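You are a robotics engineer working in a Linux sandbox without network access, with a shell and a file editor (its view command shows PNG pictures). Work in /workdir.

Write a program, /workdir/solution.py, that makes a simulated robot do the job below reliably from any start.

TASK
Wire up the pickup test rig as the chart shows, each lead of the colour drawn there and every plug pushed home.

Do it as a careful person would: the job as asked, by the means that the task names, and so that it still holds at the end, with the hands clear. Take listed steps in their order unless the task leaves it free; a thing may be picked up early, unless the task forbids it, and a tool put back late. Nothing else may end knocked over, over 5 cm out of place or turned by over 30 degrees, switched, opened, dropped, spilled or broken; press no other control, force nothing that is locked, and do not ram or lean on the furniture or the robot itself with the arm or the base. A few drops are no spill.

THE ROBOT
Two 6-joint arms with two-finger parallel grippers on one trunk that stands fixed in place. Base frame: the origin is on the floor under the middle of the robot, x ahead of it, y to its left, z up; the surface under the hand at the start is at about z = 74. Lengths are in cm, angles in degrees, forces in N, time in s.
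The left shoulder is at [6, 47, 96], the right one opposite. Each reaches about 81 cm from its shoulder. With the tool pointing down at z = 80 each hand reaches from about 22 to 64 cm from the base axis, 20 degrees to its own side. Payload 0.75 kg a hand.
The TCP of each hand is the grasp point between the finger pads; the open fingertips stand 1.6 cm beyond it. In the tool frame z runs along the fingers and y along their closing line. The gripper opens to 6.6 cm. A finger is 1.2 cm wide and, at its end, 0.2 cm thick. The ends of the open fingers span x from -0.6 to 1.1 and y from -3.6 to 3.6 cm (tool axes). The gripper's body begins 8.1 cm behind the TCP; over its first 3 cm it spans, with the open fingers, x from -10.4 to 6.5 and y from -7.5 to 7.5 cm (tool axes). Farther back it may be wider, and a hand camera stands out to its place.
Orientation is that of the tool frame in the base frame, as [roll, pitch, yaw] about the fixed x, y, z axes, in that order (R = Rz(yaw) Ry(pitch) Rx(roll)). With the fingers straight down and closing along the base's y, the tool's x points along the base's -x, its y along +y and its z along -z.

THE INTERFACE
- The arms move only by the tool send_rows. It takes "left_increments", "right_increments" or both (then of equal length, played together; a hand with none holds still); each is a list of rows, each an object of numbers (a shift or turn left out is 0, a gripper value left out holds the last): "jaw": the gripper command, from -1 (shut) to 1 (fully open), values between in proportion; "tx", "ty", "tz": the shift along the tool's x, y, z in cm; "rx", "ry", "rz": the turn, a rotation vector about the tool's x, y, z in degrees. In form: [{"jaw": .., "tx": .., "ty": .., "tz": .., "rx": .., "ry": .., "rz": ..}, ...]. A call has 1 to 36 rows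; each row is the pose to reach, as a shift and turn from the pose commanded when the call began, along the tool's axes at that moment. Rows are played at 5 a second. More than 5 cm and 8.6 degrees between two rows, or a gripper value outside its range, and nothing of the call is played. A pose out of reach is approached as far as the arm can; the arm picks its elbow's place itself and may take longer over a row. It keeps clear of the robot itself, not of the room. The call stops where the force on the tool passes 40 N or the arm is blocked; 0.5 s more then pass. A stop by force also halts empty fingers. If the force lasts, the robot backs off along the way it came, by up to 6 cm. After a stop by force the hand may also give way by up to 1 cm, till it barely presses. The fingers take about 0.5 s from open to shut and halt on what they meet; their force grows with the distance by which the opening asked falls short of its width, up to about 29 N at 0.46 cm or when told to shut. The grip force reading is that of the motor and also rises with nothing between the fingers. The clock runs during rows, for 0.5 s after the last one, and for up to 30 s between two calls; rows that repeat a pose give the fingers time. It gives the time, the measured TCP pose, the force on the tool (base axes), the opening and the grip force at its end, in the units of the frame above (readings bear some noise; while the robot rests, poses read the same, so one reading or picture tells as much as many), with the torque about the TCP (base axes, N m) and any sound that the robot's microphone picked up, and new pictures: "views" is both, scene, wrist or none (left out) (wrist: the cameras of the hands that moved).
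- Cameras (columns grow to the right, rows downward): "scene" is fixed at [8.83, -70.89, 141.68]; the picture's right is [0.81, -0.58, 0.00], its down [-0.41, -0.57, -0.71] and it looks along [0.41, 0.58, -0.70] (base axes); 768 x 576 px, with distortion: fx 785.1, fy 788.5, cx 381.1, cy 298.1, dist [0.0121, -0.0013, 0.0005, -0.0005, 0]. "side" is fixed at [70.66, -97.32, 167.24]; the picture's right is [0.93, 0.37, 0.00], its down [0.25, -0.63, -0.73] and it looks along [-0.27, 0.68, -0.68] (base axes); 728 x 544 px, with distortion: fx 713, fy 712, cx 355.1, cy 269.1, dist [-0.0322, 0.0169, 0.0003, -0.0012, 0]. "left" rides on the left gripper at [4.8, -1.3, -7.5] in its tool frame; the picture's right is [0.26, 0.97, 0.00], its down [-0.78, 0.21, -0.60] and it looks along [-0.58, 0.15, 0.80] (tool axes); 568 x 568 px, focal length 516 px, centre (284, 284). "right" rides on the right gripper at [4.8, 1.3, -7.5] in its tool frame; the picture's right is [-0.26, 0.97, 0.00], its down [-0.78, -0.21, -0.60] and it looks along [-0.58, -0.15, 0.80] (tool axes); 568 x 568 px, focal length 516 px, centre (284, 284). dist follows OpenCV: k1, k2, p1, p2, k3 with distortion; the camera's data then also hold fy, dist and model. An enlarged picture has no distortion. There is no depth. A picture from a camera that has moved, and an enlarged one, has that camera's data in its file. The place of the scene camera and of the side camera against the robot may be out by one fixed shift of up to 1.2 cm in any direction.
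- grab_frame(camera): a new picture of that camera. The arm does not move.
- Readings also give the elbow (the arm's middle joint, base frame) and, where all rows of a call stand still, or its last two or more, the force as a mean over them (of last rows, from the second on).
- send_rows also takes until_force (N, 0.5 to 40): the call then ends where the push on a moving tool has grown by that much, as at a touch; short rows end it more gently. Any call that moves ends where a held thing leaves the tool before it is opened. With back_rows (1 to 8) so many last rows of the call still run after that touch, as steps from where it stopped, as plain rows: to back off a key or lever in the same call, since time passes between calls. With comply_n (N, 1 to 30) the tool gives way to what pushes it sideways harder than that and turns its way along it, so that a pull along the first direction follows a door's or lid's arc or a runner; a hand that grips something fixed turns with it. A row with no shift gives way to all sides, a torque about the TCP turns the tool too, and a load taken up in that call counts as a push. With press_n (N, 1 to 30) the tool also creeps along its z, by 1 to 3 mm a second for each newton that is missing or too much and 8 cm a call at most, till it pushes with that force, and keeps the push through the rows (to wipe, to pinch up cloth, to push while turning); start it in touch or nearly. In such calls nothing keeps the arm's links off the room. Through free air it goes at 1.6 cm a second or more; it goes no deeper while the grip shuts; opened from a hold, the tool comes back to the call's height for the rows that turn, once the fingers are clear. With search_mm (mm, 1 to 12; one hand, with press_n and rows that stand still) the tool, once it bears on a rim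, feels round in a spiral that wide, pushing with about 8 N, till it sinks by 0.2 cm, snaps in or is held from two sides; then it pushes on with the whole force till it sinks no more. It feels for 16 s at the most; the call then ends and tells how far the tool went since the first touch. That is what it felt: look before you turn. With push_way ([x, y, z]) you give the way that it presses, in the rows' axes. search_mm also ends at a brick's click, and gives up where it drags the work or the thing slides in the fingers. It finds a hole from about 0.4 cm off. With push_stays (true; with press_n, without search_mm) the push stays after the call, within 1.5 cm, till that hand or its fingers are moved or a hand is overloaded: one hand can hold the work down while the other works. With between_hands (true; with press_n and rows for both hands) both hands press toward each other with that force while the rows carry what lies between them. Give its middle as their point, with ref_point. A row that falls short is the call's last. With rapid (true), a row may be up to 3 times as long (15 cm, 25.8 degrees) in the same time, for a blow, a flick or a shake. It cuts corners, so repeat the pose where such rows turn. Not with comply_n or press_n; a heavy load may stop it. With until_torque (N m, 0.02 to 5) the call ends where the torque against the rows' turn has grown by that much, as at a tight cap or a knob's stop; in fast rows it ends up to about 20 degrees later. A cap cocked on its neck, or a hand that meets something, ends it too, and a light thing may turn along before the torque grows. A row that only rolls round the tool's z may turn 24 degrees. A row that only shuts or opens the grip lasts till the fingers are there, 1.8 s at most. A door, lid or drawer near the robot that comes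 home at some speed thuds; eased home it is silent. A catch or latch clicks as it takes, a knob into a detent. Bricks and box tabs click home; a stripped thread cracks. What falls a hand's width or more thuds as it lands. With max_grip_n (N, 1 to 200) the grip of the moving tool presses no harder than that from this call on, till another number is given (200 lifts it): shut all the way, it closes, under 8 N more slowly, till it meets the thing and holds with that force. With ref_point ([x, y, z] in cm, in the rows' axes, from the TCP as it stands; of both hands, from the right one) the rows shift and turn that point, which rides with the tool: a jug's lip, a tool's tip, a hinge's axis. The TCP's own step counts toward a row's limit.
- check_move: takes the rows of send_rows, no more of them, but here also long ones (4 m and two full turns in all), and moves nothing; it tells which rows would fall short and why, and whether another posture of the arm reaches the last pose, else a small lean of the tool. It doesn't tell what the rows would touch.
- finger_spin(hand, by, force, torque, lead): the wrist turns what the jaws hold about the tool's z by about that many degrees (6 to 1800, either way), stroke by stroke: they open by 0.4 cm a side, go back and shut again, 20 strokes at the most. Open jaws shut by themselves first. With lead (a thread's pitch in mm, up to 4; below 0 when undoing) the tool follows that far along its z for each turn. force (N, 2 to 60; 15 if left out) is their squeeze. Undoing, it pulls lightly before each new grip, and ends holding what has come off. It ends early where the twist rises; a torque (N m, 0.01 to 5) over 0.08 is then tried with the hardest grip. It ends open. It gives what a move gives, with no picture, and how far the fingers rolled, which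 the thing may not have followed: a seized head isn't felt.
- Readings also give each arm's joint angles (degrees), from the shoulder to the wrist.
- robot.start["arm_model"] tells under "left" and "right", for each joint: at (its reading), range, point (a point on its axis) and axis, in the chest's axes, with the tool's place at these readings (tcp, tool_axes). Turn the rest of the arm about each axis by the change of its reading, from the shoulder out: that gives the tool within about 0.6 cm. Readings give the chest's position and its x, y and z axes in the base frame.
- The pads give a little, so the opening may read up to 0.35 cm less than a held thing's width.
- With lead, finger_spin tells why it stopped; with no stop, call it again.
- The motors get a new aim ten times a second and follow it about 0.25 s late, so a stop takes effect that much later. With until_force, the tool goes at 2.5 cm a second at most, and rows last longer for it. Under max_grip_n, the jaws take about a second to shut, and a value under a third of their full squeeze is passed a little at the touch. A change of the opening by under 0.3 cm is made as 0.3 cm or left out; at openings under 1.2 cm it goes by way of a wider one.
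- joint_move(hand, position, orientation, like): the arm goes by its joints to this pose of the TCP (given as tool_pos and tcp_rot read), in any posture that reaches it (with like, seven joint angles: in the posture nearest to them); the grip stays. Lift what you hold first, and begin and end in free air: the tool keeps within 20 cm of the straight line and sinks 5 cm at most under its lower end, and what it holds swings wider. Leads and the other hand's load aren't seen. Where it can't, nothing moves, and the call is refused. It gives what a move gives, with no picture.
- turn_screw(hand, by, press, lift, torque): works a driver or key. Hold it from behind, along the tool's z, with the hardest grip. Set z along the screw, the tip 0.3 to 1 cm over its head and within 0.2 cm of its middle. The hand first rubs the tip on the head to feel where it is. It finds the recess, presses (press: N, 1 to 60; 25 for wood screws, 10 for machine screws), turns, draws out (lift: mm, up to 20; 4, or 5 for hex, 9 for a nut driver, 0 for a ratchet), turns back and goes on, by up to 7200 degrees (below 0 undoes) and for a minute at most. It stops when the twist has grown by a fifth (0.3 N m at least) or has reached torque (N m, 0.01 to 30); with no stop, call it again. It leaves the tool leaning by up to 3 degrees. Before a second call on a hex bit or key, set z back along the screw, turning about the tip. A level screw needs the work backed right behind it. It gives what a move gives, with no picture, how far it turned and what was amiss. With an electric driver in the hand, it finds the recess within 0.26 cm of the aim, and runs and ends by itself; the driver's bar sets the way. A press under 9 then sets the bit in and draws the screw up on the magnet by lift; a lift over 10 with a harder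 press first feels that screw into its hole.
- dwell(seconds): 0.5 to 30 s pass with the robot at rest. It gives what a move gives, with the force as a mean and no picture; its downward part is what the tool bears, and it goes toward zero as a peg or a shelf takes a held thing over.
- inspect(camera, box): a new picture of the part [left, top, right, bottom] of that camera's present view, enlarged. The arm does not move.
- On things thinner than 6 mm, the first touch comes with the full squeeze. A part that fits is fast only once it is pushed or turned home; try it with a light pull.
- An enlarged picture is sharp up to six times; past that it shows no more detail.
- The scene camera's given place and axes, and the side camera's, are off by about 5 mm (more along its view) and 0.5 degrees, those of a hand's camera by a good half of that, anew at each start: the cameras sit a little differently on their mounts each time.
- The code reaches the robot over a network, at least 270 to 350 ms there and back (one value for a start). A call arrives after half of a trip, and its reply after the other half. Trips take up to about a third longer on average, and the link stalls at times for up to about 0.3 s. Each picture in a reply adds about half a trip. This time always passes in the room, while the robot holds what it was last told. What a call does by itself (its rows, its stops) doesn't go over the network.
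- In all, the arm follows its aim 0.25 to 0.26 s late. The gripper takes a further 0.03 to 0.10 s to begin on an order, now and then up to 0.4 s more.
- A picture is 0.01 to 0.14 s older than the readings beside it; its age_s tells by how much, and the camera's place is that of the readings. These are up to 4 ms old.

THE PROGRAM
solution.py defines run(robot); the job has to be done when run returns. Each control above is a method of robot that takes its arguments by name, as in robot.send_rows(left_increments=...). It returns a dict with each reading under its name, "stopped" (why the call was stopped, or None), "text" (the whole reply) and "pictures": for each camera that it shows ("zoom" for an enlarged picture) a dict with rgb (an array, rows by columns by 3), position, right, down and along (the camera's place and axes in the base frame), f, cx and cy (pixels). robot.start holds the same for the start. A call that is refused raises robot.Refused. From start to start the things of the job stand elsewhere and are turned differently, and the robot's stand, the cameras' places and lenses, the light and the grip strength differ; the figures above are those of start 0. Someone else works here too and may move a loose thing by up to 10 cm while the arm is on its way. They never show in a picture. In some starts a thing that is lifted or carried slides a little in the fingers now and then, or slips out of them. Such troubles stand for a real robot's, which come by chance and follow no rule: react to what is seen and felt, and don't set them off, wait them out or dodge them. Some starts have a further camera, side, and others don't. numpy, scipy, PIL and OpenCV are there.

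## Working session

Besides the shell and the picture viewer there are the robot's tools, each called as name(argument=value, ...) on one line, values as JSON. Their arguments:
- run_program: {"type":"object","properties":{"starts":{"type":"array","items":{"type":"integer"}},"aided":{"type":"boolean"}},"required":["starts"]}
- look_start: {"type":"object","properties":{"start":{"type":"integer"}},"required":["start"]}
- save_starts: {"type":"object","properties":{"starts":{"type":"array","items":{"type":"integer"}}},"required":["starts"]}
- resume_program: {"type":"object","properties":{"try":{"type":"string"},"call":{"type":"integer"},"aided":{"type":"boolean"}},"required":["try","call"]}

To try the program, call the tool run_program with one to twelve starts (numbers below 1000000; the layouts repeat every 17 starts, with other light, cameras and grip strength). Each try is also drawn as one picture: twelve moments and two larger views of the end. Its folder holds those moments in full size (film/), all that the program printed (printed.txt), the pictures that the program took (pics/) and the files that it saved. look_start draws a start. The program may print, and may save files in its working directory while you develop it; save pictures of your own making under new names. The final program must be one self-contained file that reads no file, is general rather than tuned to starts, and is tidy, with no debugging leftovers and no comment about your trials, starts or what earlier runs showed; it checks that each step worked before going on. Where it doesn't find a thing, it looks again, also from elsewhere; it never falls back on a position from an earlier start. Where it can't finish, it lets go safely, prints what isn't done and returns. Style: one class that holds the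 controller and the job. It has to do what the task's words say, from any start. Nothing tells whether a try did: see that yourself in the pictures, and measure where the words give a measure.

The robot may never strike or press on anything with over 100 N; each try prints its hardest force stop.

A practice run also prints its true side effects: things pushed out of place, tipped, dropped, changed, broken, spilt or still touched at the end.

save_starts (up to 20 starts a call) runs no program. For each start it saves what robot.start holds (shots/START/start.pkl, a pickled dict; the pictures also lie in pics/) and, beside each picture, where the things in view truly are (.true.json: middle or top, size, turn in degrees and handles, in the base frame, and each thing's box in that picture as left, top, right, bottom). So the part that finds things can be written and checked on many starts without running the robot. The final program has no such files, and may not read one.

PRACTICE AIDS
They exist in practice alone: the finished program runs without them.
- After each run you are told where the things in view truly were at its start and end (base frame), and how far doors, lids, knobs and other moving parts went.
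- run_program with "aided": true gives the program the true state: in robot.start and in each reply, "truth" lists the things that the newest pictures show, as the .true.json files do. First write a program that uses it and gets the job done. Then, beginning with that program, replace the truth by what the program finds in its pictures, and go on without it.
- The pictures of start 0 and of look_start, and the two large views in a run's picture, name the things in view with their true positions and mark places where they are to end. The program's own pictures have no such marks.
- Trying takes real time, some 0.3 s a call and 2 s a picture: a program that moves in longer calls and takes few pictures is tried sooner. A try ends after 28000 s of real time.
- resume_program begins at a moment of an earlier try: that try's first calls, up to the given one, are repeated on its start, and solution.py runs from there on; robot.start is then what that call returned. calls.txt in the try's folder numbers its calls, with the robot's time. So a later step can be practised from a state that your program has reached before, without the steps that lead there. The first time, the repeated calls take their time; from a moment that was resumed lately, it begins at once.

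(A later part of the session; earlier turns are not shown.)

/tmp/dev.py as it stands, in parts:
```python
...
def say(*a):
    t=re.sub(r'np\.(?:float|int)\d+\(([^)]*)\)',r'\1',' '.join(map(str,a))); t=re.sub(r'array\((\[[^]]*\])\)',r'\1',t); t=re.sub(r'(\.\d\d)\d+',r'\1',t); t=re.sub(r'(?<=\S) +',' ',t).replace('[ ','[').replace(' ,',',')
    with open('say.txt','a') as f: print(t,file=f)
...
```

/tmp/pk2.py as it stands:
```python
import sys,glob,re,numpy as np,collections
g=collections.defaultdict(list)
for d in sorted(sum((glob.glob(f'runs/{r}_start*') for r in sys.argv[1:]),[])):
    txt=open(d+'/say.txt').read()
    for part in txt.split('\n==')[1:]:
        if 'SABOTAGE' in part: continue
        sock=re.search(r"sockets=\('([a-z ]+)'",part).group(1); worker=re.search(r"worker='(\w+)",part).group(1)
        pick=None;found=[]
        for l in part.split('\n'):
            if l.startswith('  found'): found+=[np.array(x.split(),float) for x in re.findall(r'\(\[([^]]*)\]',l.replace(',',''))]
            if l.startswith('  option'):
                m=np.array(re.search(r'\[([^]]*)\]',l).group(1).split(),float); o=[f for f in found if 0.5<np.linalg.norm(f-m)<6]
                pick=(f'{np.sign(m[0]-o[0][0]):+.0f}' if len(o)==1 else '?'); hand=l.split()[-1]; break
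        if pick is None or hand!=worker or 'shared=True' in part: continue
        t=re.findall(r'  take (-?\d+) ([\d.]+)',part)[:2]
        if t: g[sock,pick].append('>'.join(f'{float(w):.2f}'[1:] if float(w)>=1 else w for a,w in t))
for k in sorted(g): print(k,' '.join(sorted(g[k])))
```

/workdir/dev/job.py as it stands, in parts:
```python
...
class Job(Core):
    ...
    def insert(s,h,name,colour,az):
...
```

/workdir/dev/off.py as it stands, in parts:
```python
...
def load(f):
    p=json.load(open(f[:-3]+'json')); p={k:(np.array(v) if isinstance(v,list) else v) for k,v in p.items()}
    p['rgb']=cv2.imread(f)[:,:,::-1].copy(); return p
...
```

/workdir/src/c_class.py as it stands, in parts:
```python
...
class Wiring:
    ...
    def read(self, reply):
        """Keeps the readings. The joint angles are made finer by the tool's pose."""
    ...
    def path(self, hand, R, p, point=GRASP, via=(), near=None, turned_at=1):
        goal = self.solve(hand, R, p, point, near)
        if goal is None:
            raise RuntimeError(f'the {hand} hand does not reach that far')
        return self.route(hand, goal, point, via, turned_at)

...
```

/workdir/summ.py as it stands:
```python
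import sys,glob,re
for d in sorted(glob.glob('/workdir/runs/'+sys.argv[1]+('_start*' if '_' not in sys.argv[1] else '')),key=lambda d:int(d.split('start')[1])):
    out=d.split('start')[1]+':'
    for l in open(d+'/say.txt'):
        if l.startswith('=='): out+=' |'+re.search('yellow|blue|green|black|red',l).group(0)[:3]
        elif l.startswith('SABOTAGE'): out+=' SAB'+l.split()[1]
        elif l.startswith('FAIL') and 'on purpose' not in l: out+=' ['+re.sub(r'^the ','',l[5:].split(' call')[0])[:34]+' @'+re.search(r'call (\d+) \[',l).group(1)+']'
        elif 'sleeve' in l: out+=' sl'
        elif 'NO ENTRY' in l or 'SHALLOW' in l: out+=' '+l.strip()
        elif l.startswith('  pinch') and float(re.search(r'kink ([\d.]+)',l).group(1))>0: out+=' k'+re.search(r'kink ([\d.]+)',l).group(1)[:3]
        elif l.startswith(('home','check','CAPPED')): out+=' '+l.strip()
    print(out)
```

```bash
cd /workdir; python3 summ.py 045 | cut -c1-400; python3 /tmp/pk.py 045 2>/dev/null;  python3 /tmp/pk2.py 045
```

```text
35: |yel |blu |gre |bla |bla |bla SHALLOW [plug has turned in the fingers @488] k0.2 |red SHALLOW SHALLOW [plug has turned in the fingers @682] k0.2 check 0 [] home 14 2323.2
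38: |yel |blu |gre |bla |bla |bla |red check 0 [] home 14 1681.0
45: |yel |blu |gre |bla |bla |bla |red check 0 [] home 14 1790.6
46: |yel |blu [stopped in row 1 (left hand): the  @111] |gre |bla SHALLOW |bla |bla NO ENTRY [plug has turned in the fingers @536] k0.1 |red SHALLOW [plug has turned in the fingers @709] k0.2 sl sl sl sl sl sl [plug does not snap into amp power @834] [left hand does not have the plug @848] CAPPED home 13 2481.0
47: |yel |blu |gre |bla |bla |bla |red [stopped in row 6 (right hand): the @530] [stopped in row 7 (right hand): the @537] [stopped in row 7 (right hand): the @540] [stopped in row 7 (right hand): the @543] [stopped in row 16 (right hand): th @562] CAPPED home 12 1679.1
48: |yel |blu |gre |bla |bla |bla |red check 0 [] home 14 1753.3
49: |yel |blu |gre |bla SHALLOW [plug has turned in the fingers @359] [no plug hangs there @388] [no plug hangs there @400] k0.4 [cord is caught @420] |bla |bla |red check 0 [] home 14 2180.7
50: |yel |blu |gre [right hand does not have the plug @195] |bla |bla |bla |red check 0 [] home 14 1845.4
53: |yel |blu |gre |bla |bla |bla |red SHALLOW [plug has turned in the fingers @541] k0.1 check 0 [] home 14 1951.5
58: |yel |blu |gre SHALLOW NO ENTRY [plug has turned in the fingers @287] k0.2 NO ENTRY [plug has turned in the fingers @395] k0.3 [plug has turned in the fingers @445] [left hand does not have the plug @492] sl sl [plug does not snap into selector b @625] CAPPED home 5 1877.5
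59: |yel |blu |gre |bla |bla |bla |red check 0 [] home 14 1662.3
68: |yel |blu |gre |bla |bla |bla |red check 0 [] home 14 1703.7
('battery', '-1', 'own') 11 045_35:FS 045_46:FSs 045_47:F 045_53:FS
('bridge pickup', '-1', 'own') 12 045_50:F 045_58:FSNs
('middle pickup', '-1', 'handed') 1 
('middle pickup', '-1', 'own') 11 
('neck pickup', '-1', 'own') 12 045_46:F
('selector out', '-1', 'own') 11 045_35:FS 045_46:FN
('tone in', '+1', 'own') 11 
('tone out', '+1', 'own') 11 045_46:S 045_49:FS
('battery', '-1') .04>.12 .12>.22 .13 .14 .15 .15>.15 .17 .20>.20 .23>.12 .25>.10
('bridge pickup', '-1') .09 .10 .10 .12 .12>0.89 .15 .15 .16 .20>.16 .22>.09 .23>.11 .23>.12
('middle pickup', '-1') .09 .10 .10 .11 .12 .14 .20>.20 .22>.15 .22>.20 .23>.12 .23>.15
('neck pickup', '-1') .10 .10 .12 .12 .13 .13 .20>.20 .22>.09 .22>.16 .23>.14 .23>.15 .25>.12
('selector out', '-1') .10 .12 .16 .17 .20>.22 .21>.15 .22>.15 .23>.10 .25>.12 .25>.15 0.84>.16
('tone in', '+1') .10 .10 .11 .11 .12 .12 .13 .20>.15 .22>.13 .22>.18 .23>.14
('tone out', '+1') .07 .09 .10 .10 .11 .14 .16 .18 .20>.14 .23>.14 .25>.20
```

```bash
cd /workdir; cat > /tmp/ctx.py <<'E'
import sys,re
# first trouble of each lead, with the lines since the last step
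for a in sys.argv[1:]:
    run,st=a.split('_')[:2]; txt=open(f'/workdir/runs/{run}_start{st}/say.txt').read()
    for part in txt.split('\n==')[1:]:
        L=part.split('\n'); k=[i for i,l in enumerate(L) if re.search('FAIL|SHALLOW|NO ENTRY|sleeve',l)]
        if not k: continue
        steps=[i for i,l in enumerate(L[:k[0]]) if l.startswith(' step')]
        i0=steps[-2] if len(steps)>1 else 0
        print('#',a)
        for l in L[i0:k[0]+1]:
            if l.startswith(('  carried','  shot')): continue
            print(re.sub(r'F \[.*\]','',l).replace('0.','.')[:150])
E
python3 /tmp/ctx.py 045_35 045_46 045_49 045_53 045_58
```

```text
# 045_35
 step black ['selector out'] [] None cord call 440 t 1378.0
  hanging [163, 164] [([-.72, .09, .14], [-.07, .03, -1. ], .76), ([-.15, 2.88, -1.22], [.23, .88, -.41], .48), ([-.39, 1.86, -.92], [.2, .82, -.55], 
  take -30 1.22 165
  take 20 1.15 166
 step black ['selector out'] [] plug None call 460 t 1423.4
  approach volume in 78.24 5.40
  in hand 169 [.39 -.04 1.48] was [.29 . 1.4 ] tilt 46.58 5.36 .67
  ref 170 stroke err [.17 .07 -.21] hole [.39 .04 -.21] seen [-.09 -.03 . ]
  try [. .] got [.06 .09 -.1 ]
   press 5.0 tilt 44.87 [-.07 .03 -.06]  1.08
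  try [-.04 -. ] got [-.17 .09 -.26]
   press 6.0 tilt 46.56 [-.07 -.03 -.37]  1.08
   shift 15 171
  SHALLOW
# 045_35
 step red ['battery'] [] None cord call 624 t 1894.8
  hanging [222, 223] [([-.84, -.44, .22], [-.09, -.16, -.98], .77)]
  take -30 1.15 224
 step red ['battery'] [] plug None call 636 t 1927.4
  approach amp power -79.67 5.35
  in hand 227 [.39 -.03 1.34] was [.22 -. 1.2 ] tilt 49.03 49.97 .68
  ref 228 stroke err [.15 .09 -.04] hole [.65 -.21 -.41] seen [-.03 -.1 . ]
  try [. .] got [-.03 .09 -.27]
   press 6.0 tilt 49.74 [.05 -.05 -.3 ]  1.08
   shift 12 229
  SHALLOW
# 045_46
 namespace(colour='blue', sockets=('neck pickup', 'selector neck'), side='left', worker='left', helper='right', carried=False, tried=[]) t 327.7
 step blue [] [] None None call 102 t 327.7
  table views [42, 43, 44]
  found [([69.98, 32.73, 74.6 ], [-.52, -.86, . ], .64), ([66.54, 34.75, 74.6 ], [-.51, -.86, . ], .64)]
  option -3.3 [66.54 34.75 74.6 ] left
  pick view 45 [([.08, ., . ], .63)]
  pick view 46 [([.01, .02, . ], .63)]
   TEXT ['stopped in row 1 (left hand): the force on the tool passed its limit at 40 N (the readings are from after the ']
FAIL stopped in row 1 (left hand): the force on the tool passed its limit at 40 N (the readings are from after the stop); the commanded pose is now th
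# 045_46
 step black ['tone out'] [] None cord call 322 t 1017.9
  hanging [116, 117] [([.6, .18, .25], [-., -.01, -1. ], .77)]
  take -30 1.25 118
  take 20 1.2 119
 step black ['tone out'] [] plug None call 342 t 1065.0
  approach amp in -71.15 5.92
  in hand 122 [.27 -.01 1.25] was [.21 -. 1.2 ] tilt 45.92 49.95 .68
  ref 123 stroke err [.06 .18 -.05] hole [-.05 .04 -.05] seen [-.08 .01 . ]
  try [. .] got [.07 -.09 -.22]
   press 5.0 tilt 43.74 [-. -.01 -.18]  1.14
   press 6.0 tilt 45.48 [. .02 -.5 ]  1.17
   shift 9 124
  SHALLOW
# 045_46
 step black ['selector out'] [] None cord call 489 t 1516.1
  hanging [172, 173] [([-.53, .09, -.03], [-.01, .13, -.99], .74), ([.07, 3., -.99], [.22, .79, -.57], .53), ([-.16, 2., -.72], [.21, .79, -.58], .51)
  take -30 1.25 174
  take 20 1.12 175
 step black ['selector out'] [] plug None call 508 t 1559.4
  approach volume in 81.26 5.02
  in hand 178 [.13 -.01 1.16] was [.24 . 1.26] tilt 48.81 5.10 .66
  ref 179 stroke err [.19 -. .02] hole [.01 .03 .02] seen [.05 .01 . ]
  try [. .] got [.01 . -.01]
  try [-.04 . ] got [-.09 .06 -.07]
   press 5.0 tilt 47.33 [.02 -.03 -.01]  1.09
  try [.08 -. ] got [.03 .03 -.12]
   press 5.0 tilt 47.22 [. -.04 -. ]  1.09
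  try [.12 -.04] got [-. -.1 -.13]
   press 5.0 tilt 47.30 [-.01 -.02 -.01]  1.09
  NO ENTRY
# 045_46
 step red ['battery'] [] None cord call 671 t 204.9
  hanging [231, 232] [([-.37, -.22, -.03], [-.07, -.16, -.98], .78)]
  take -30 1.12 233
 step red ['battery'] [] plug None call 683 t 2073.6
  approach amp power -71.22 5.91
  in hand 236 [.28 .05 1.16] was [.29 -. 1.17] tilt 5.66 49.88 .68
  ref 237 stroke err [-.01 -.02 -.19] hole [.34 -.05 -.19] seen [-.07 -.02 . ]
  try [. .] got [-.01 -.03 -.28]
   press 6.0 tilt 52.16 [-.08 .64 -.07]  1.09
   shift 7 238
   press 9.0 tilt 54.16 [-.15 .54 -.1 ]  1.09
   shift 9 239
  SHALLOW
# 045_49
 step black ['tone out'] [] None cord call 312 t 95.0
  hanging [112, 113] [([.66, .33, .48], [-.02, .02, -1. ], .78)]
  take -30 1.23 114
  take 20 1.14 115
 step black ['tone out'] [] plug None call 330 t 996.4
  approach amp in -71.79 5.88
  in hand 118 [.25 -.04 1.07] was [.23 . 1.05] tilt 45.44 49.81 .62
  ref 119 stroke err [.36 .16 .18] hole [-.24 .02 .18] seen [.02 -.01 . ]
  try [. .] got [.05 .01 -.05]
  try [-.08 . ] got [-.27 -.02 -.12]
   press 5.0 tilt 43.57 [.06 .2 -.05]  1.08
  try [-.04 -. ] got [-.2 .01 -.23]
   press 6.0 tilt 45.73 [.01 .24 -.24]  1.08
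   shift 11 120
  SHALLOW
# 045_53
 step red ['battery'] [] None cord call 495 t 1537.2
  hanging [181, 182] [([-.33, -1.05, .24], [-.07, -.14, -.99], .74)]
  take -30 1.04 183
  take -30 1.12 184
 step red ['battery'] [] plug None call 514 t 1584.4
  approach amp power -79.87 5.34
  in hand 187 [.55 .04 1.36] was [.25 . 1.11] tilt 49.70 5.14 .67
  ref 188 stroke err [.27 .13 -.03] hole [.81 -.01 -.37] seen [.09 .02 . ]
  try [. .] got [-.03 .06 -.21]
   press 5.0 tilt 48.66 [.19 -.04 -.04]  1.08
   press 6.0 tilt 51.78 [.2 -.02 -.31]  1.08
   shift 9 189
  SHALLOW
# 045_58
 step green ['bridge pickup'] [] None cord call 227 t 71.7
  hanging [86, 87] [([-.79, -.09, .14], [-.03, .15, -.99], .75)]
  take -30 1.12 88
 step green ['bridge pickup'] [] plug None call 241 t 748.4
  approach selector bridge 72.45 5.83
  in hand 91 [.19 .06 1.17] was [.2 -. 1.19] tilt 47.33 49.64 .57
  ref 92 stroke err [.29 -.01 .11] hole [-.04 .04 .11] seen [.16 .07 . ]
  try [. .] got [.07 -.06 -.08]
   press 5.0 tilt 46.27 [-.07 -.75 -.08]  1.09
  try [-.04 -. ] got [-.22 -.06 -.19]
   press 5.0 tilt 46.07 [.22 -. -.11]  1.09
   press 6.0 tilt 48.18 [.22 .04 -.32]  1.09
   shift 16 93
  SHALLOW
```

```bash
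cd /workdir; cat m.py | head -30; python3 m.py 5 380 045_35 v166 v167 v169 v170 v171 v224 v225 v227 v228 v229 045_53 v184 v185 v187 v188 v189 045_58 v88 v89 v91 v92 v93
```

```text
import sys,cv2,glob,numpy as np
# usage: m.py cols size RUN s5 v115 ... [RUN2 ...]
cols,size=int(sys.argv[1]),int(sys.argv[2]); ims=[]
for a in sys.argv[3:]:
    if '_' in a: run=a.replace('_','_start'); continue
    r=a[1:].split('-')
    for n in range(int(r[0]),int(r[-1])+1):
        f=f"/workdir/runs/{run}/{'shots' if a[0]=='s' else 'views'}/{n:03d}.png"; im=cv2.imread(f)
        if im is None: continue
        ims.append(cv2.putText(cv2.resize(im,(size,size),interpolation=cv2.INTER_AREA),f"{run.split('start')[1]}:{a[0]}{n}",(4,18),0,.6,(0,255,255),2))
while len(ims)%cols: ims.append(ims[0]*0)
cv2.imwrite('/workdir/view/a.png',np.vstack([np.hstack(ims[i:i+cols]) for i in range(0,len(ims),cols)]))
```

View /workdir/view/a.png

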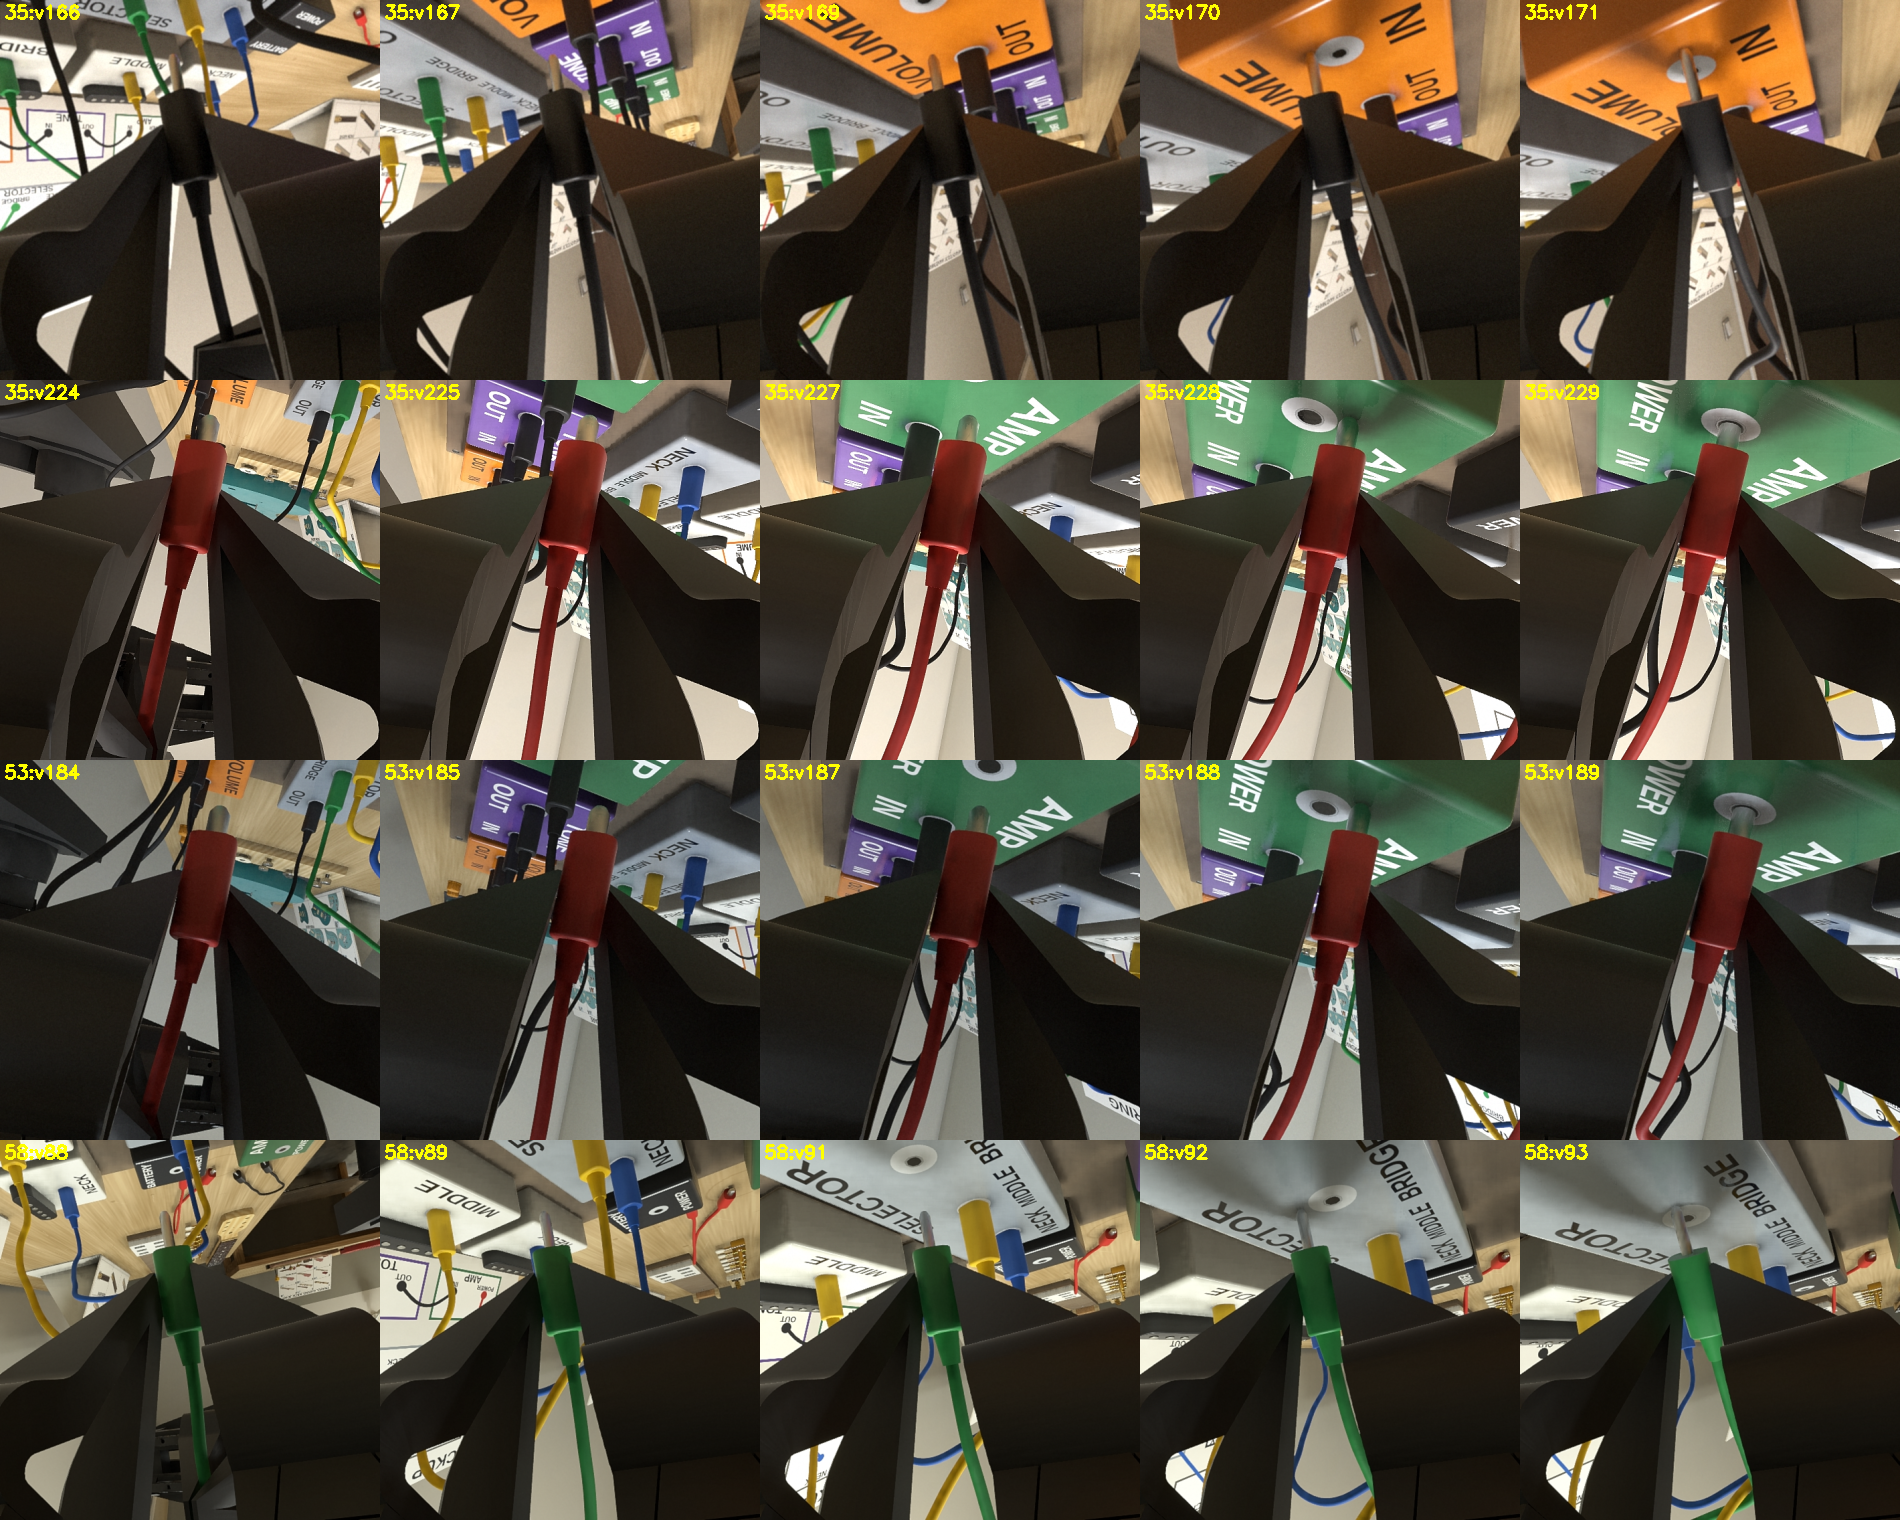

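```bash
cd /workdir; cat > /tmp/gs.py <<'E'
import sys,glob,re,pickle,numpy as np,collections
G={};T=collections.defaultdict(lambda:[0,0,0])
for d in sorted(sum((glob.glob(f'runs/{r}_start*') for r in sys.argv[1:]),[])):
    st=int(d.split('start')[1])
    try: log=pickle.load(open(d+'/log.pkl','rb'))
    except Exception: continue
    if st not in G:
        G[st]=[np.median([o[h+'_grip_force'] for n,k,o in log if 'time' in o and 1<o[h+'_gripper_width']<1.2 and o[h+'_grip_force']>8] or [0]) for h in('left','right')]
    txt=open(d+'/say.txt').read()
    for part in txt.split('\n==')[1:]:
        if 'SABOTAGE' in part: continue
        T[st][0]+=1; T[st][1]+=bool(re.search('SHALLOW|NO ENTRY',part)); T[st][2]+=bool(re.search('sleeve',part))
for st in sorted(G,key=lambda s:G[s][0]): print(st,np.round(G[st],1),T[st],end=' | ')
E
python3 /tmp/gs.py 039 040 041 042 043 044 045
```

```text
14 [ 0. 33.] [4, 1, 1] | 4 [ 0.  33.1] [4, 1, 1] | 5 [ 0.  33.1] [4, 0, 0] | 37 [23. 23.] [7, 0, 0] | 44 [23. 23.] [7, 0, 0] | 19 [24.  23.9] [2, 0, 2] | 39 [24. 24.] [7, 0, 1] | 41 [24. 24.] [7, 0, 0] | 49 [24. 24.] [19, 2, 0] | 73 [24. 24.] [7, 0, 0] | 7 [25.  0.] [1, 0, 1] | 42 [25. 25.] [12, 0, 0] | 46 [25.  0.] [14, 4, 2] | 48 [25. 25.] [21, 0, 1] | 50 [25. 25.] [14, 1, 1] | 40 [28. 28.] [7, 0, 0] | 45 [28. 28.] [28, 1, 3] | 58 [28. 28.] [10, 1, 2] | 61 [28.1 28. ] [7, 0, 1] | 1 [29.  0.] [4, 1, 0] | 0 [29. 29.] [3, 0, 0] | 2 [29.1 29. ] [2, 0, 0] | 43 [30.  30.1] [14, 0, 3] | 47 [30. 30.] [21, 1, 1] | 35 [31. 31.] [28, 5, 1] | 53 [32.9 33. ] [16, 2, 1] | 8 [32.9  0. ] [4, 0, 0] | 3 [33. 33.] [1, 0, 0] | 34 [33. 33.] [7, 1, 0] | 38 [33. 33.] [21, 1, 1] | 21 [33. 33.] [7, 0, 0] | 55 [33. 33.] [7, 0, 0] | 57 [33. 33.] [7, 0, 0] | 59 [33. 33.] [12, 0, 0] | 68 [33. 33.] [14, 1, 0] | 36 [33.1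 33.1] [9, 0, 0] | 6 [33.1 33. ] [1, 0, 0] | 
```

```bash
cd /workdir; cat > /tmp/ins.py <<'E'
import re,glob,pickle,numpy as np,sys,collections
def vec(s): return np.array(s.split(),float)
def load(runs):
  S=[]
  for d in sorted(sum((glob.glob(f'runs/{r}_start*') for r in runs),[])):
    for part in open(d+'/say.txt').read().split('\n==')[1:]:
        if 'SABOTAGE' in part: continue
        col=re.search('yellow|blue|green|black|red',part).group(0); worker=re.search(r"worker='(\w+)",part).group(1)
        cur=None; kind='table'; w=None; bad=False; nplug=0
        for l in part.split('\n'):
            if l.startswith(' step'): st=l
            if l.startswith('  take'): kind='second' if 'None cord' in st else 'end'; w=float(l.split()[2])
            if l.startswith('  approach'): sock=' '.join(l.split()[1:-2]); az=float(l.split()[-2]); k,kind=kind,'table'; first=True; ww,w=w,None
            if l.startswith('  in hand'):
                m=re.search(r'hand (\d+) \[([^]]*)\] was \[([^]]*)\] tilt ([\d.]+) ([\d.]+) ([\d.]+)',l); ih=dict(nv=int(m[1]),mid=vec(m[2]),was=vec(m[3]),tilt=float(m[4]),tilt0=float(m[5]),score=float(m[6]))
            if l.startswith('  ref'):
                m=re.search(r'ref (\d+) stroke err \[([^]]*)\] hole \[([^]]*)\] seen \[([^]]*)\]',l)
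                cur=dict(ih,run=d[5:].replace('start',''),col=col,sock=sock,az=az,kind=k,w=ww,clean=not bad,n=int(m[1]),err=vec(m[2]),h=vec(m[3]),seen=vec(m[4]),ev=[],shifts=[],out=None,hand='left' if az<0 else 'right'); S.append(cur)
            elif cur and cur['out'] is None:
                if l.startswith('  try'): cur['ev'].append(('t',vec(re.search(r'got \[([^]]*)\]',l)[1])))
                elif l.startswith('   press'): cur['ev'].append(('p' if l.startswith('   press 5.0') else 'P',vec(re.search(r'\[([^]]*)\]',l)[1])))
                elif l.startswith('   shift'): cur['shifts'].append(int(l.split()[1]))
                elif 'snap' in l and 'TEXT' in l: cur['out']='snap'
                elif 'SHALLOW' in l: cur['out']='SHALLOW'
                elif 'NO ENTRY' in l: cur['out']='NOENTRY'
                elif l.startswith('  corner'): cur['out']='nosnap'
                elif l.startswith('FAIL'): cur['out']='FAIL'
            if re.search('FAIL|SHALLOW|NO ENTRY',l): bad=True
  return [s for s in S if s['clean']]
if __name__=='__main__':
  S=load(sys.argv[1:]); np.set_printoptions(precision=2,suppress=True)
  for kind in('table','end','second'):
    for hand in('left','right'):
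      s=[x for x in S if x['kind']==kind and x['hand']==hand and x['ev']]
      if not s: continue
      t1=np.array([x['ev'][0][1] for x in s])
      print(kind,hand,len(s),dict(collections.Counter(x['out'] for x in s)),'tries',np.bincount([sum(e[0]=='t' for e in x['ev']) for x in s])[1:],'z1 hist',np.histogram(-t1[:,2],[-1,.07,.15,.22,.3,.4,.5,2])[0])
      print('    mid',np.mean([x['mid'] for x in s],0),np.std([x['mid'] for x in s],0),'tilt %.1f %.1f'%(np.mean([x['tilt']-x['tilt0'] for x in s]),np.std([x['tilt']-x['tilt0'] for x in s])),'h',np.mean([x['h'] for x in s],0),np.std([x['h'] for x in s],0),'t1',t1.mean(0),t1.std(0),'shift',np.bincount([min(max(x['shifts']),9) for x in s if x['shifts']]))
E
python3 /tmp/ins.py 041 042 043 044 045
```

```text
table left 181 {'snap': 180, 'nosnap': 1} tries [153  23   2   3] z1 hist [25 23  4 26 83 20  0]
    mid [0.28 0.02 1.24] [0.1  0.03 0.11] tilt 0.3 1.4 h [ 0.11 -0.05 -0.09] [0.12 0.08 0.06] t1 [-0.05  0.01 -0.26] [0.06 0.04 0.13] shift [106  51  14   8   1   1]
table right 131 {'snap': 131} tries [121  10] z1 hist [ 9 13  2 12 71 24  0]
    mid [ 0.43 -0.02  1.43] [0.12 0.03 0.09] tilt 0.9 1.1 h [ 0.24  0.02 -0.1 ] [0.08 0.04 0.06] t1 [-0.03 -0.01 -0.3 ] [0.05 0.03 0.12] shift [100  28   2   1]
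end left 10 {'SHALLOW': 2, 'snap': 7, 'nosnap': 1} tries [5 2 2 1] z1 hist [5 0 1 0 3 1 0]
    mid [0.2  0.02 1.18] [0.32 0.04 0.18] tilt -0.2 1.9 h [ 0.   -0.01  0.01] [0.28 0.07 0.15] t1 [-0.03  0.01 -0.18] [0.06 0.05 0.17] shift [5 3 0 0 0 0 0 0 0 2]
end right 13 {'snap': 12, 'nosnap': 1} tries [8 3 1 1] z1 hist [5 0 0 0 5 3 0]
    mid [ 0.21 -0.02  1.13] [0.16 0.03 0.12] tilt 0.1 1.6 h [ 0.13  0.02 -0.06] [0.08 0.05 0.07] t1 [-0.03  0.01 -0.24] [0.08 0.05 0.16] shift [7 3 0 2 0 0 0 0 1]
second left 166 {'snap': 154, 'nosnap': 3, 'SHALLOW': 8, 'NOENTRY': 1} tries [150  12   3   0   0   1] z1 hist [12 16  4 29 72 30  3]
    mid [0.33 0.05 1.23] [0.15 0.04 0.1 ] tilt -0.4 1.8 h [ 0.27 -0.06 -0.14] [0.2  0.08 0.09] t1 [-0.03  0.03 -0.3 ] [0.07 0.04 0.13] shift [68 42 22  9  5  8  2  0  1  8]
second right 120 {'SHALLOW': 7, 'snap': 111, 'nosnap': 1, 'NOENTRY': 1} tries [109  10   0   1] z1 hist [ 8  7  0  9 72 22  2]
    mid [ 0.33 -0.02  1.21] [0.13 0.03 0.1 ] tilt -0.4 1.7 h [ 0.2   0.01 -0.1 ] [0.16 0.04 0.08] t1 [-0.03 -0.02 -0.32] [0.07 0.04 0.12] shift [55 36 14  3  2  1  0  0  1  7]
```

```bash
cd /workdir; cat > /tmp/pl.py <<'E'
import sys; sys.path.insert(0,'/tmp'); from ins import *
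import cv2
S=[s for s in load(sys.argv[1:]) if s['ev']]
ims=[]
for hand in('left','right'):
    im=np.full((900,900,3),255,np.uint8); P=lambda x,z:(int(350+x*400),int(850-z*450))
    cv2.polylines(im,[np.array([P(-.66,0),P(-.3,1.65),P(.88,1.65),P(1.23,0)])],False,(0,0,0),1)
    for x in np.arange(-.5,1.3,.5):
        for z in np.arange(0,1.8,.5): cv2.putText(im,f'+{x:.1f},{z:.1f}',P(x,z),0,.35,(150,150,150))
    for s in S:
        if s['hand']!=hand: continue
        t=np.radians(s['tilt']); ax=np.array([np.sin(t),np.cos(t)]); fw=np.array([-np.cos(t),np.sin(t)])
        m=s['mid'][[0,2]]-s['h'][0]*fw+s['h'][2]*ax
        sh=max(s['shifts'] or [0]); bad=s['out']!='snap'
        c=(0,0,255) if bad else (0,160,255) if sh>=4 else (0,170,0) if s['kind']!='table' else (255,150,100)
        cv2.circle(im,P(*m),7 if bad else 4,c,-1 if s['col']!='red' else 2)
    ims.append(im)
cv2.imwrite('view/a.png',np.hstack(ims))
E
python3 /tmp/pl.py 041 042 043 044 045
```

```text
(no output)
```

View /workdir/view/a.png

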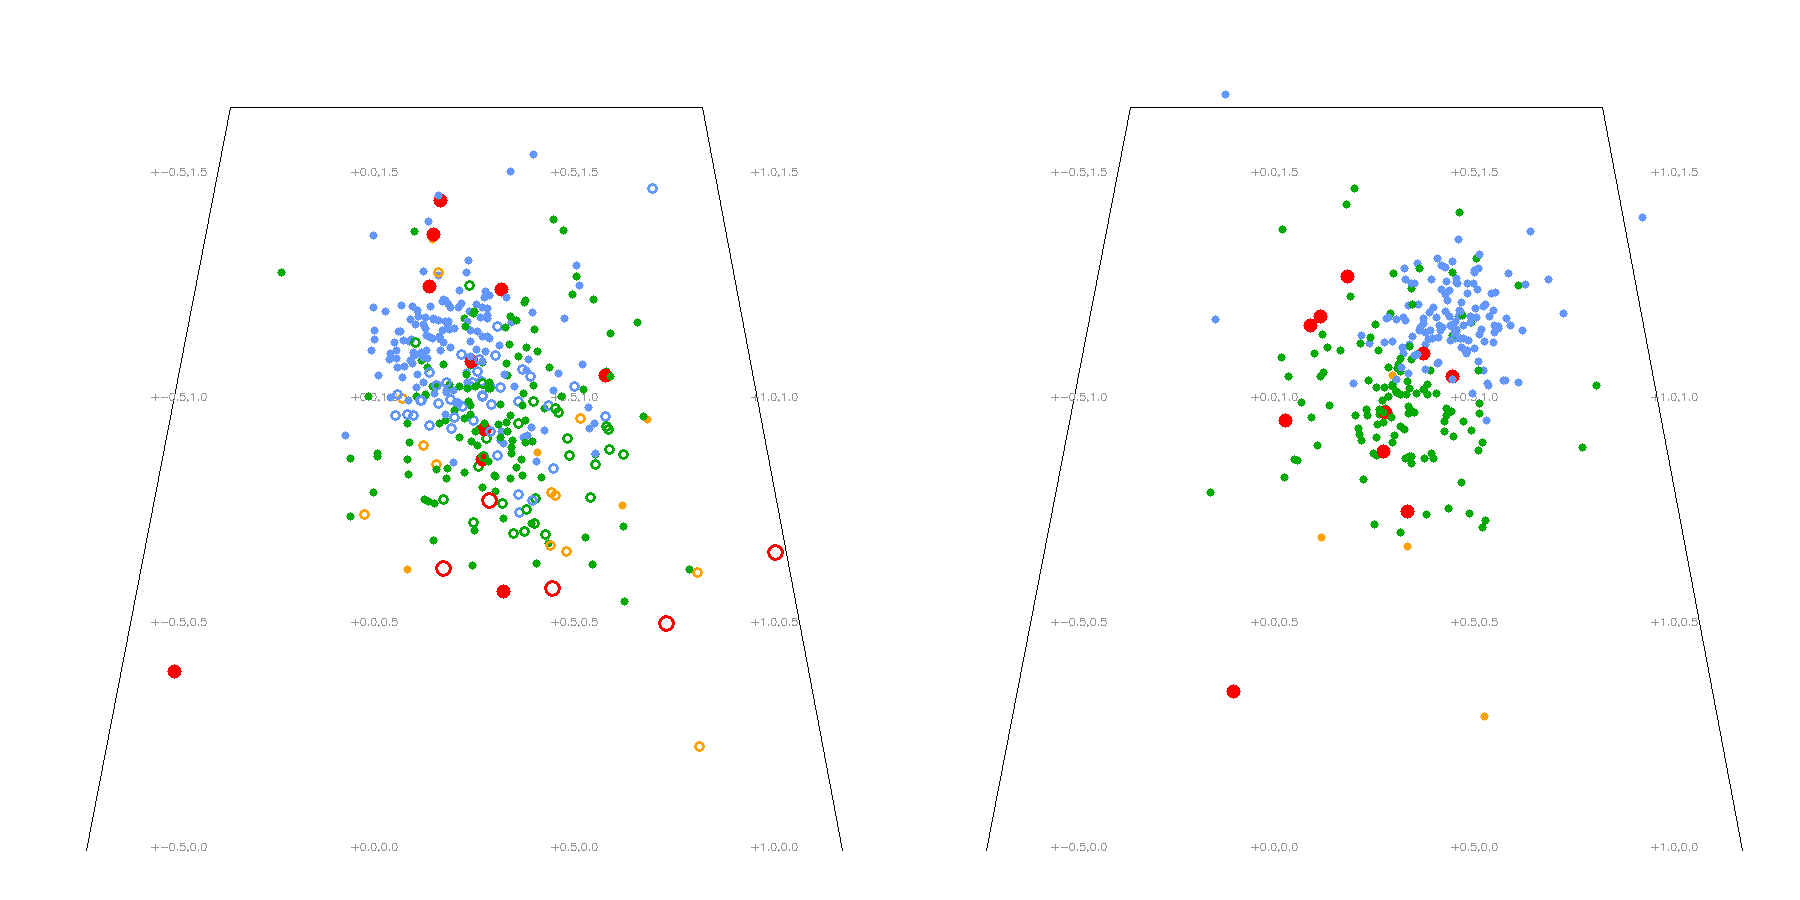

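```bash
cd /workdir; cat > /tmp/f2.py <<'E'
import sys; sys.path.insert(0,'/tmp'); from ins import *
S=[s for s in load(sys.argv[1:]) if s['ev'] and s['kind']=='second']
np.set_printoptions(precision=2,suppress=True)
for s in S:
    t=np.radians(s['tilt']); ax=np.array([np.sin(t),np.cos(t)]); fw=np.array([-np.cos(t),np.sin(t)])
    s['m']=s['mid'][[0,2]]-s['h'][0]*fw+s['h'][2]*ax; s['bad']=s['out']!='snap'; s['d']=(s['m']-[.2,1.13])@fw; s['a']=(s['m']-[.2,1.13])@ax
def tab(name,f,edges):
    v=np.array([f(s) for s in S]); b=np.array([s['bad'] for s in S])
    print(name,' | '.join(f'{lo}..{hi}: {b[(v>=lo)&(v<hi)].sum()}/{((v>=lo)&(v<hi)).sum()}' for lo,hi in zip(edges,edges[1:])))
tab('w',lambda s:s['w'],[0,1.07,1.095,1.115,1.135,1.16,1.19,2])
tab('dtilt',lambda s:s['tilt']-s['tilt0'],[-20,-3.5,-2,-1,0,1,2,20])
tab('depth',lambda s:s['d'],[-2,-.6,-.4,-.25,-.1,.05,2])
tab('axial',lambda s:s['a'],[-2,-.3,-.15,0,.15,.3,2])
tab('referr',lambda s:s['err'][0],[-2,-.1,0,.1,.2,.3,2])
tab('score',lambda s:s['score'],[0,.55,.6,.65,.7,2])
g=collections.Counter((s['sock'],s['bad']) for s in S); print({k:(g[k,True],g[k,False]) for k,_ in g})
for s in S:
    if s['bad']: print(s['run'],s['sock'],s['n'],'w',s['w'],'dt %.1f d %.2f a %.2f'%(s['tilt']-s['tilt0'],s['d'],s['a']),' '.join(k+('%.2f,%.2f,%.2f'%tuple(v)).replace('0.','.') for k,v in s['ev'][:5]),s['shifts'],s['out'])
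E
python3 /tmp/f2.py 041 042 043 044 045
```

```text
w 0..1.07: 0/0 | 1.07..1.095: 0/30 | 1.095..1.115: 3/60 | 1.115..1.135: 10/54 | 1.135..1.16: 6/60 | 1.16..1.19: 1/47 | 1.19..2: 1/35
dtilt -20..-3.5: 5/17 | -3.5..-2: 3/25 | -2..-1: 3/41 | -1..0: 5/84 | 0..1: 2/69 | 1..2: 1/30 | 2..20: 2/20
depth -2..-0.6: 3/10 | -0.6..-0.4: 4/44 | -0.4..-0.25: 5/81 | -0.25..-0.1: 3/105 | -0.1..0.05: 1/35 | 0.05..2: 5/11
axial -2..-0.3: 2/8 | -0.3..-0.15: 1/23 | -0.15..0: 8/93 | 0..0.15: 4/103 | 0.15..0.3: 5/43 | 0.3..2: 1/16
referr -2..-0.1: 0/1 | -0.1..0: 2/27 | 0..0.1: 3/104 | 0.1..0.2: 10/110 | 0.2..0.3: 5/37 | 0.3..2: 1/7
score 0..0.55: 0/0 | 0.55..0.6: 1/5 | 0.6..0.65: 7/21 | 0.65..0.7: 10/86 | 0.7..2: 3/174
{'selector middle': (0, 45), 'selector neck': (2, 42), 'selector bridge': (3, 42), 'amp in': (5, 30), 'volume out': (3, 30), 'volume in': (3, 39), 'amp power': (5, 37)}
041_34 selector bridge 85 w 1.15 dt -0.4 d -0.41 a -0.10 t-.10,-.02,-.33 P.06,.01,-.40 [10] SHALLOW
041_38 amp power 185 w 1.11 dt -0.6 d -0.41 a -0.30 t-.06,.02,-.23 P.04,-.01,-.24 P.00,.00,-.27 P.05,-.00,-.30 P-.04,.03,-.36 [5] nosnap
041_39 selector bridge 88 w 1.1 dt 2.6 d -0.46 a -0.67 t.18,.05,-.01 t-.03,-.03,-.32 P-.01,-.01,-.68 P-.00,-.03,-.98 P-.02,-.04,-1.12 [2] nosnap
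041_45 amp in 110 w 1.13 dt -2.7 d -0.24 a -0.03 t-.04,-.01,-.51 P-.08,.03,-.87 [28] SHALLOW
043_35 volume in 165 w 1.15 dt -1.6 d -0.21 a -0.00 t.08,.00,-.08 p.04,-.02,-.08 t-.14,-.03,-.25 P.02,-.19,-.40 [13] SHALLOW
043_38 selector neck 66 w 1.13 dt -5.3 d -0.37 a 0.25 t-.06,.06,-.34 P.18,-.03,-.38 [9] SHALLOW
043_45 amp in 118 w 1.13 dt -1.0 d -0.03 a 0.21 t-.03,.09,-.34 P-.11,.03,-.68 P-.06,.01,-.87 P-.01,-.00,-.89 P-.08,.04,-1.20 [0] nosnap
043_46 volume out 144 w 1.12 dt -2.8 d -0.18 a 0.15 t-.16,.00,-.43 P.04,-.00,-.77 [30] SHALLOW
043_48 amp in 119 w 1.18 dt 6.6 d -0.29 a -0.03 t.03,.11,-.00 t-.05,.02,-.09 p-.10,.03,-.32 P.02,-.02,-.76 P.05,-.02,-.98 [1] nosnap
043_49 volume out 146 w 1.11 dt 0.2 d -0.27 a -0.05 t.02,-.02,-.09 p-.04,-.01,-.35 P-.02,-.03,-.79 [26] SHALLOW
043_50 volume out 142 w 1.15 dt -5.8 d 0.06 a 0.02 t-.05,-.04,-.35 P-.03,.05,-.73 [13] SHALLOW
044_35 selector neck 66 w 1.13 dt -0.2 d -0.54 a -0.22 t.09,.09,.03 t-.17,-.01,-.09 p-.09,.04,-.28 P.00,-.00,-.70 [10] SHALLOW
044_53 amp power 187 w 1.12 dt 1.4 d -0.82 a 0.54 t.11,.08,-.08 p-.01,.02,-.00 t-.03,.08,-.15 p.03,.04,-.05 t-.06,.03,-.17 [] NOENTRY
045_35 volume in 170 w 1.15 dt -3.8 d -0.27 a 0.17 t.06,.09,-.10 p-.07,.03,-.06 t-.17,.09,-.26 P-.07,-.03,-.37 [15] SHALLOW
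045_35 amp power 228 w 1.15 dt -0.9 d -0.62 a -0.13 t-.03,.09,-.27 P.05,-.05,-.30 [12] SHALLOW
045_46 amp in 123 w 1.2 dt -4.0 d 0.09 a 0.08 t.07,-.09,-.22 p-.00,-.01,-.18 P.00,.02,-.50 [9] SHALLOW
045_46 volume in 179 w 1.12 dt -1.3 d 0.06 a -0.01 t.01,.00,-.01 t-.09,.06,-.07 p.02,-.03,-.01 t.03,.03,-.12 p.00,-.04,-.00 [] NOENTRY
045_46 amp power 237 w 1.12 dt 0.8 d -0.37 a -0.11 t-.01,-.03,-.28 P-.08,.64,-.07 P-.15,.54,-.10 [7, 9] SHALLOW
045_49 amp in 119 w 1.14 dt -4.4 d 0.16 a 0.17 t.05,.01,-.05 t-.27,-.02,-.12 p.06,.20,-.05 t-.20,.01,-.23 P.01,.24,-.24 [11] SHALLOW
045_53 amp power 188 w 1.12 dt -0.4 d -0.86 a 0.05 t-.03,.06,-.21 p.19,-.04,-.04 P.20,-.02,-.31 [9] SHALLOW
045_58 selector bridge 92 w 1.12 dt -2.3 d 0.08 a 0.13 t.07,-.06,-.08 p-.07,-.75,-.08 t-.22,-.06,-.19 p.22,-.00,-.11 P.22,.04,-.32 [16] SHALLOW
```

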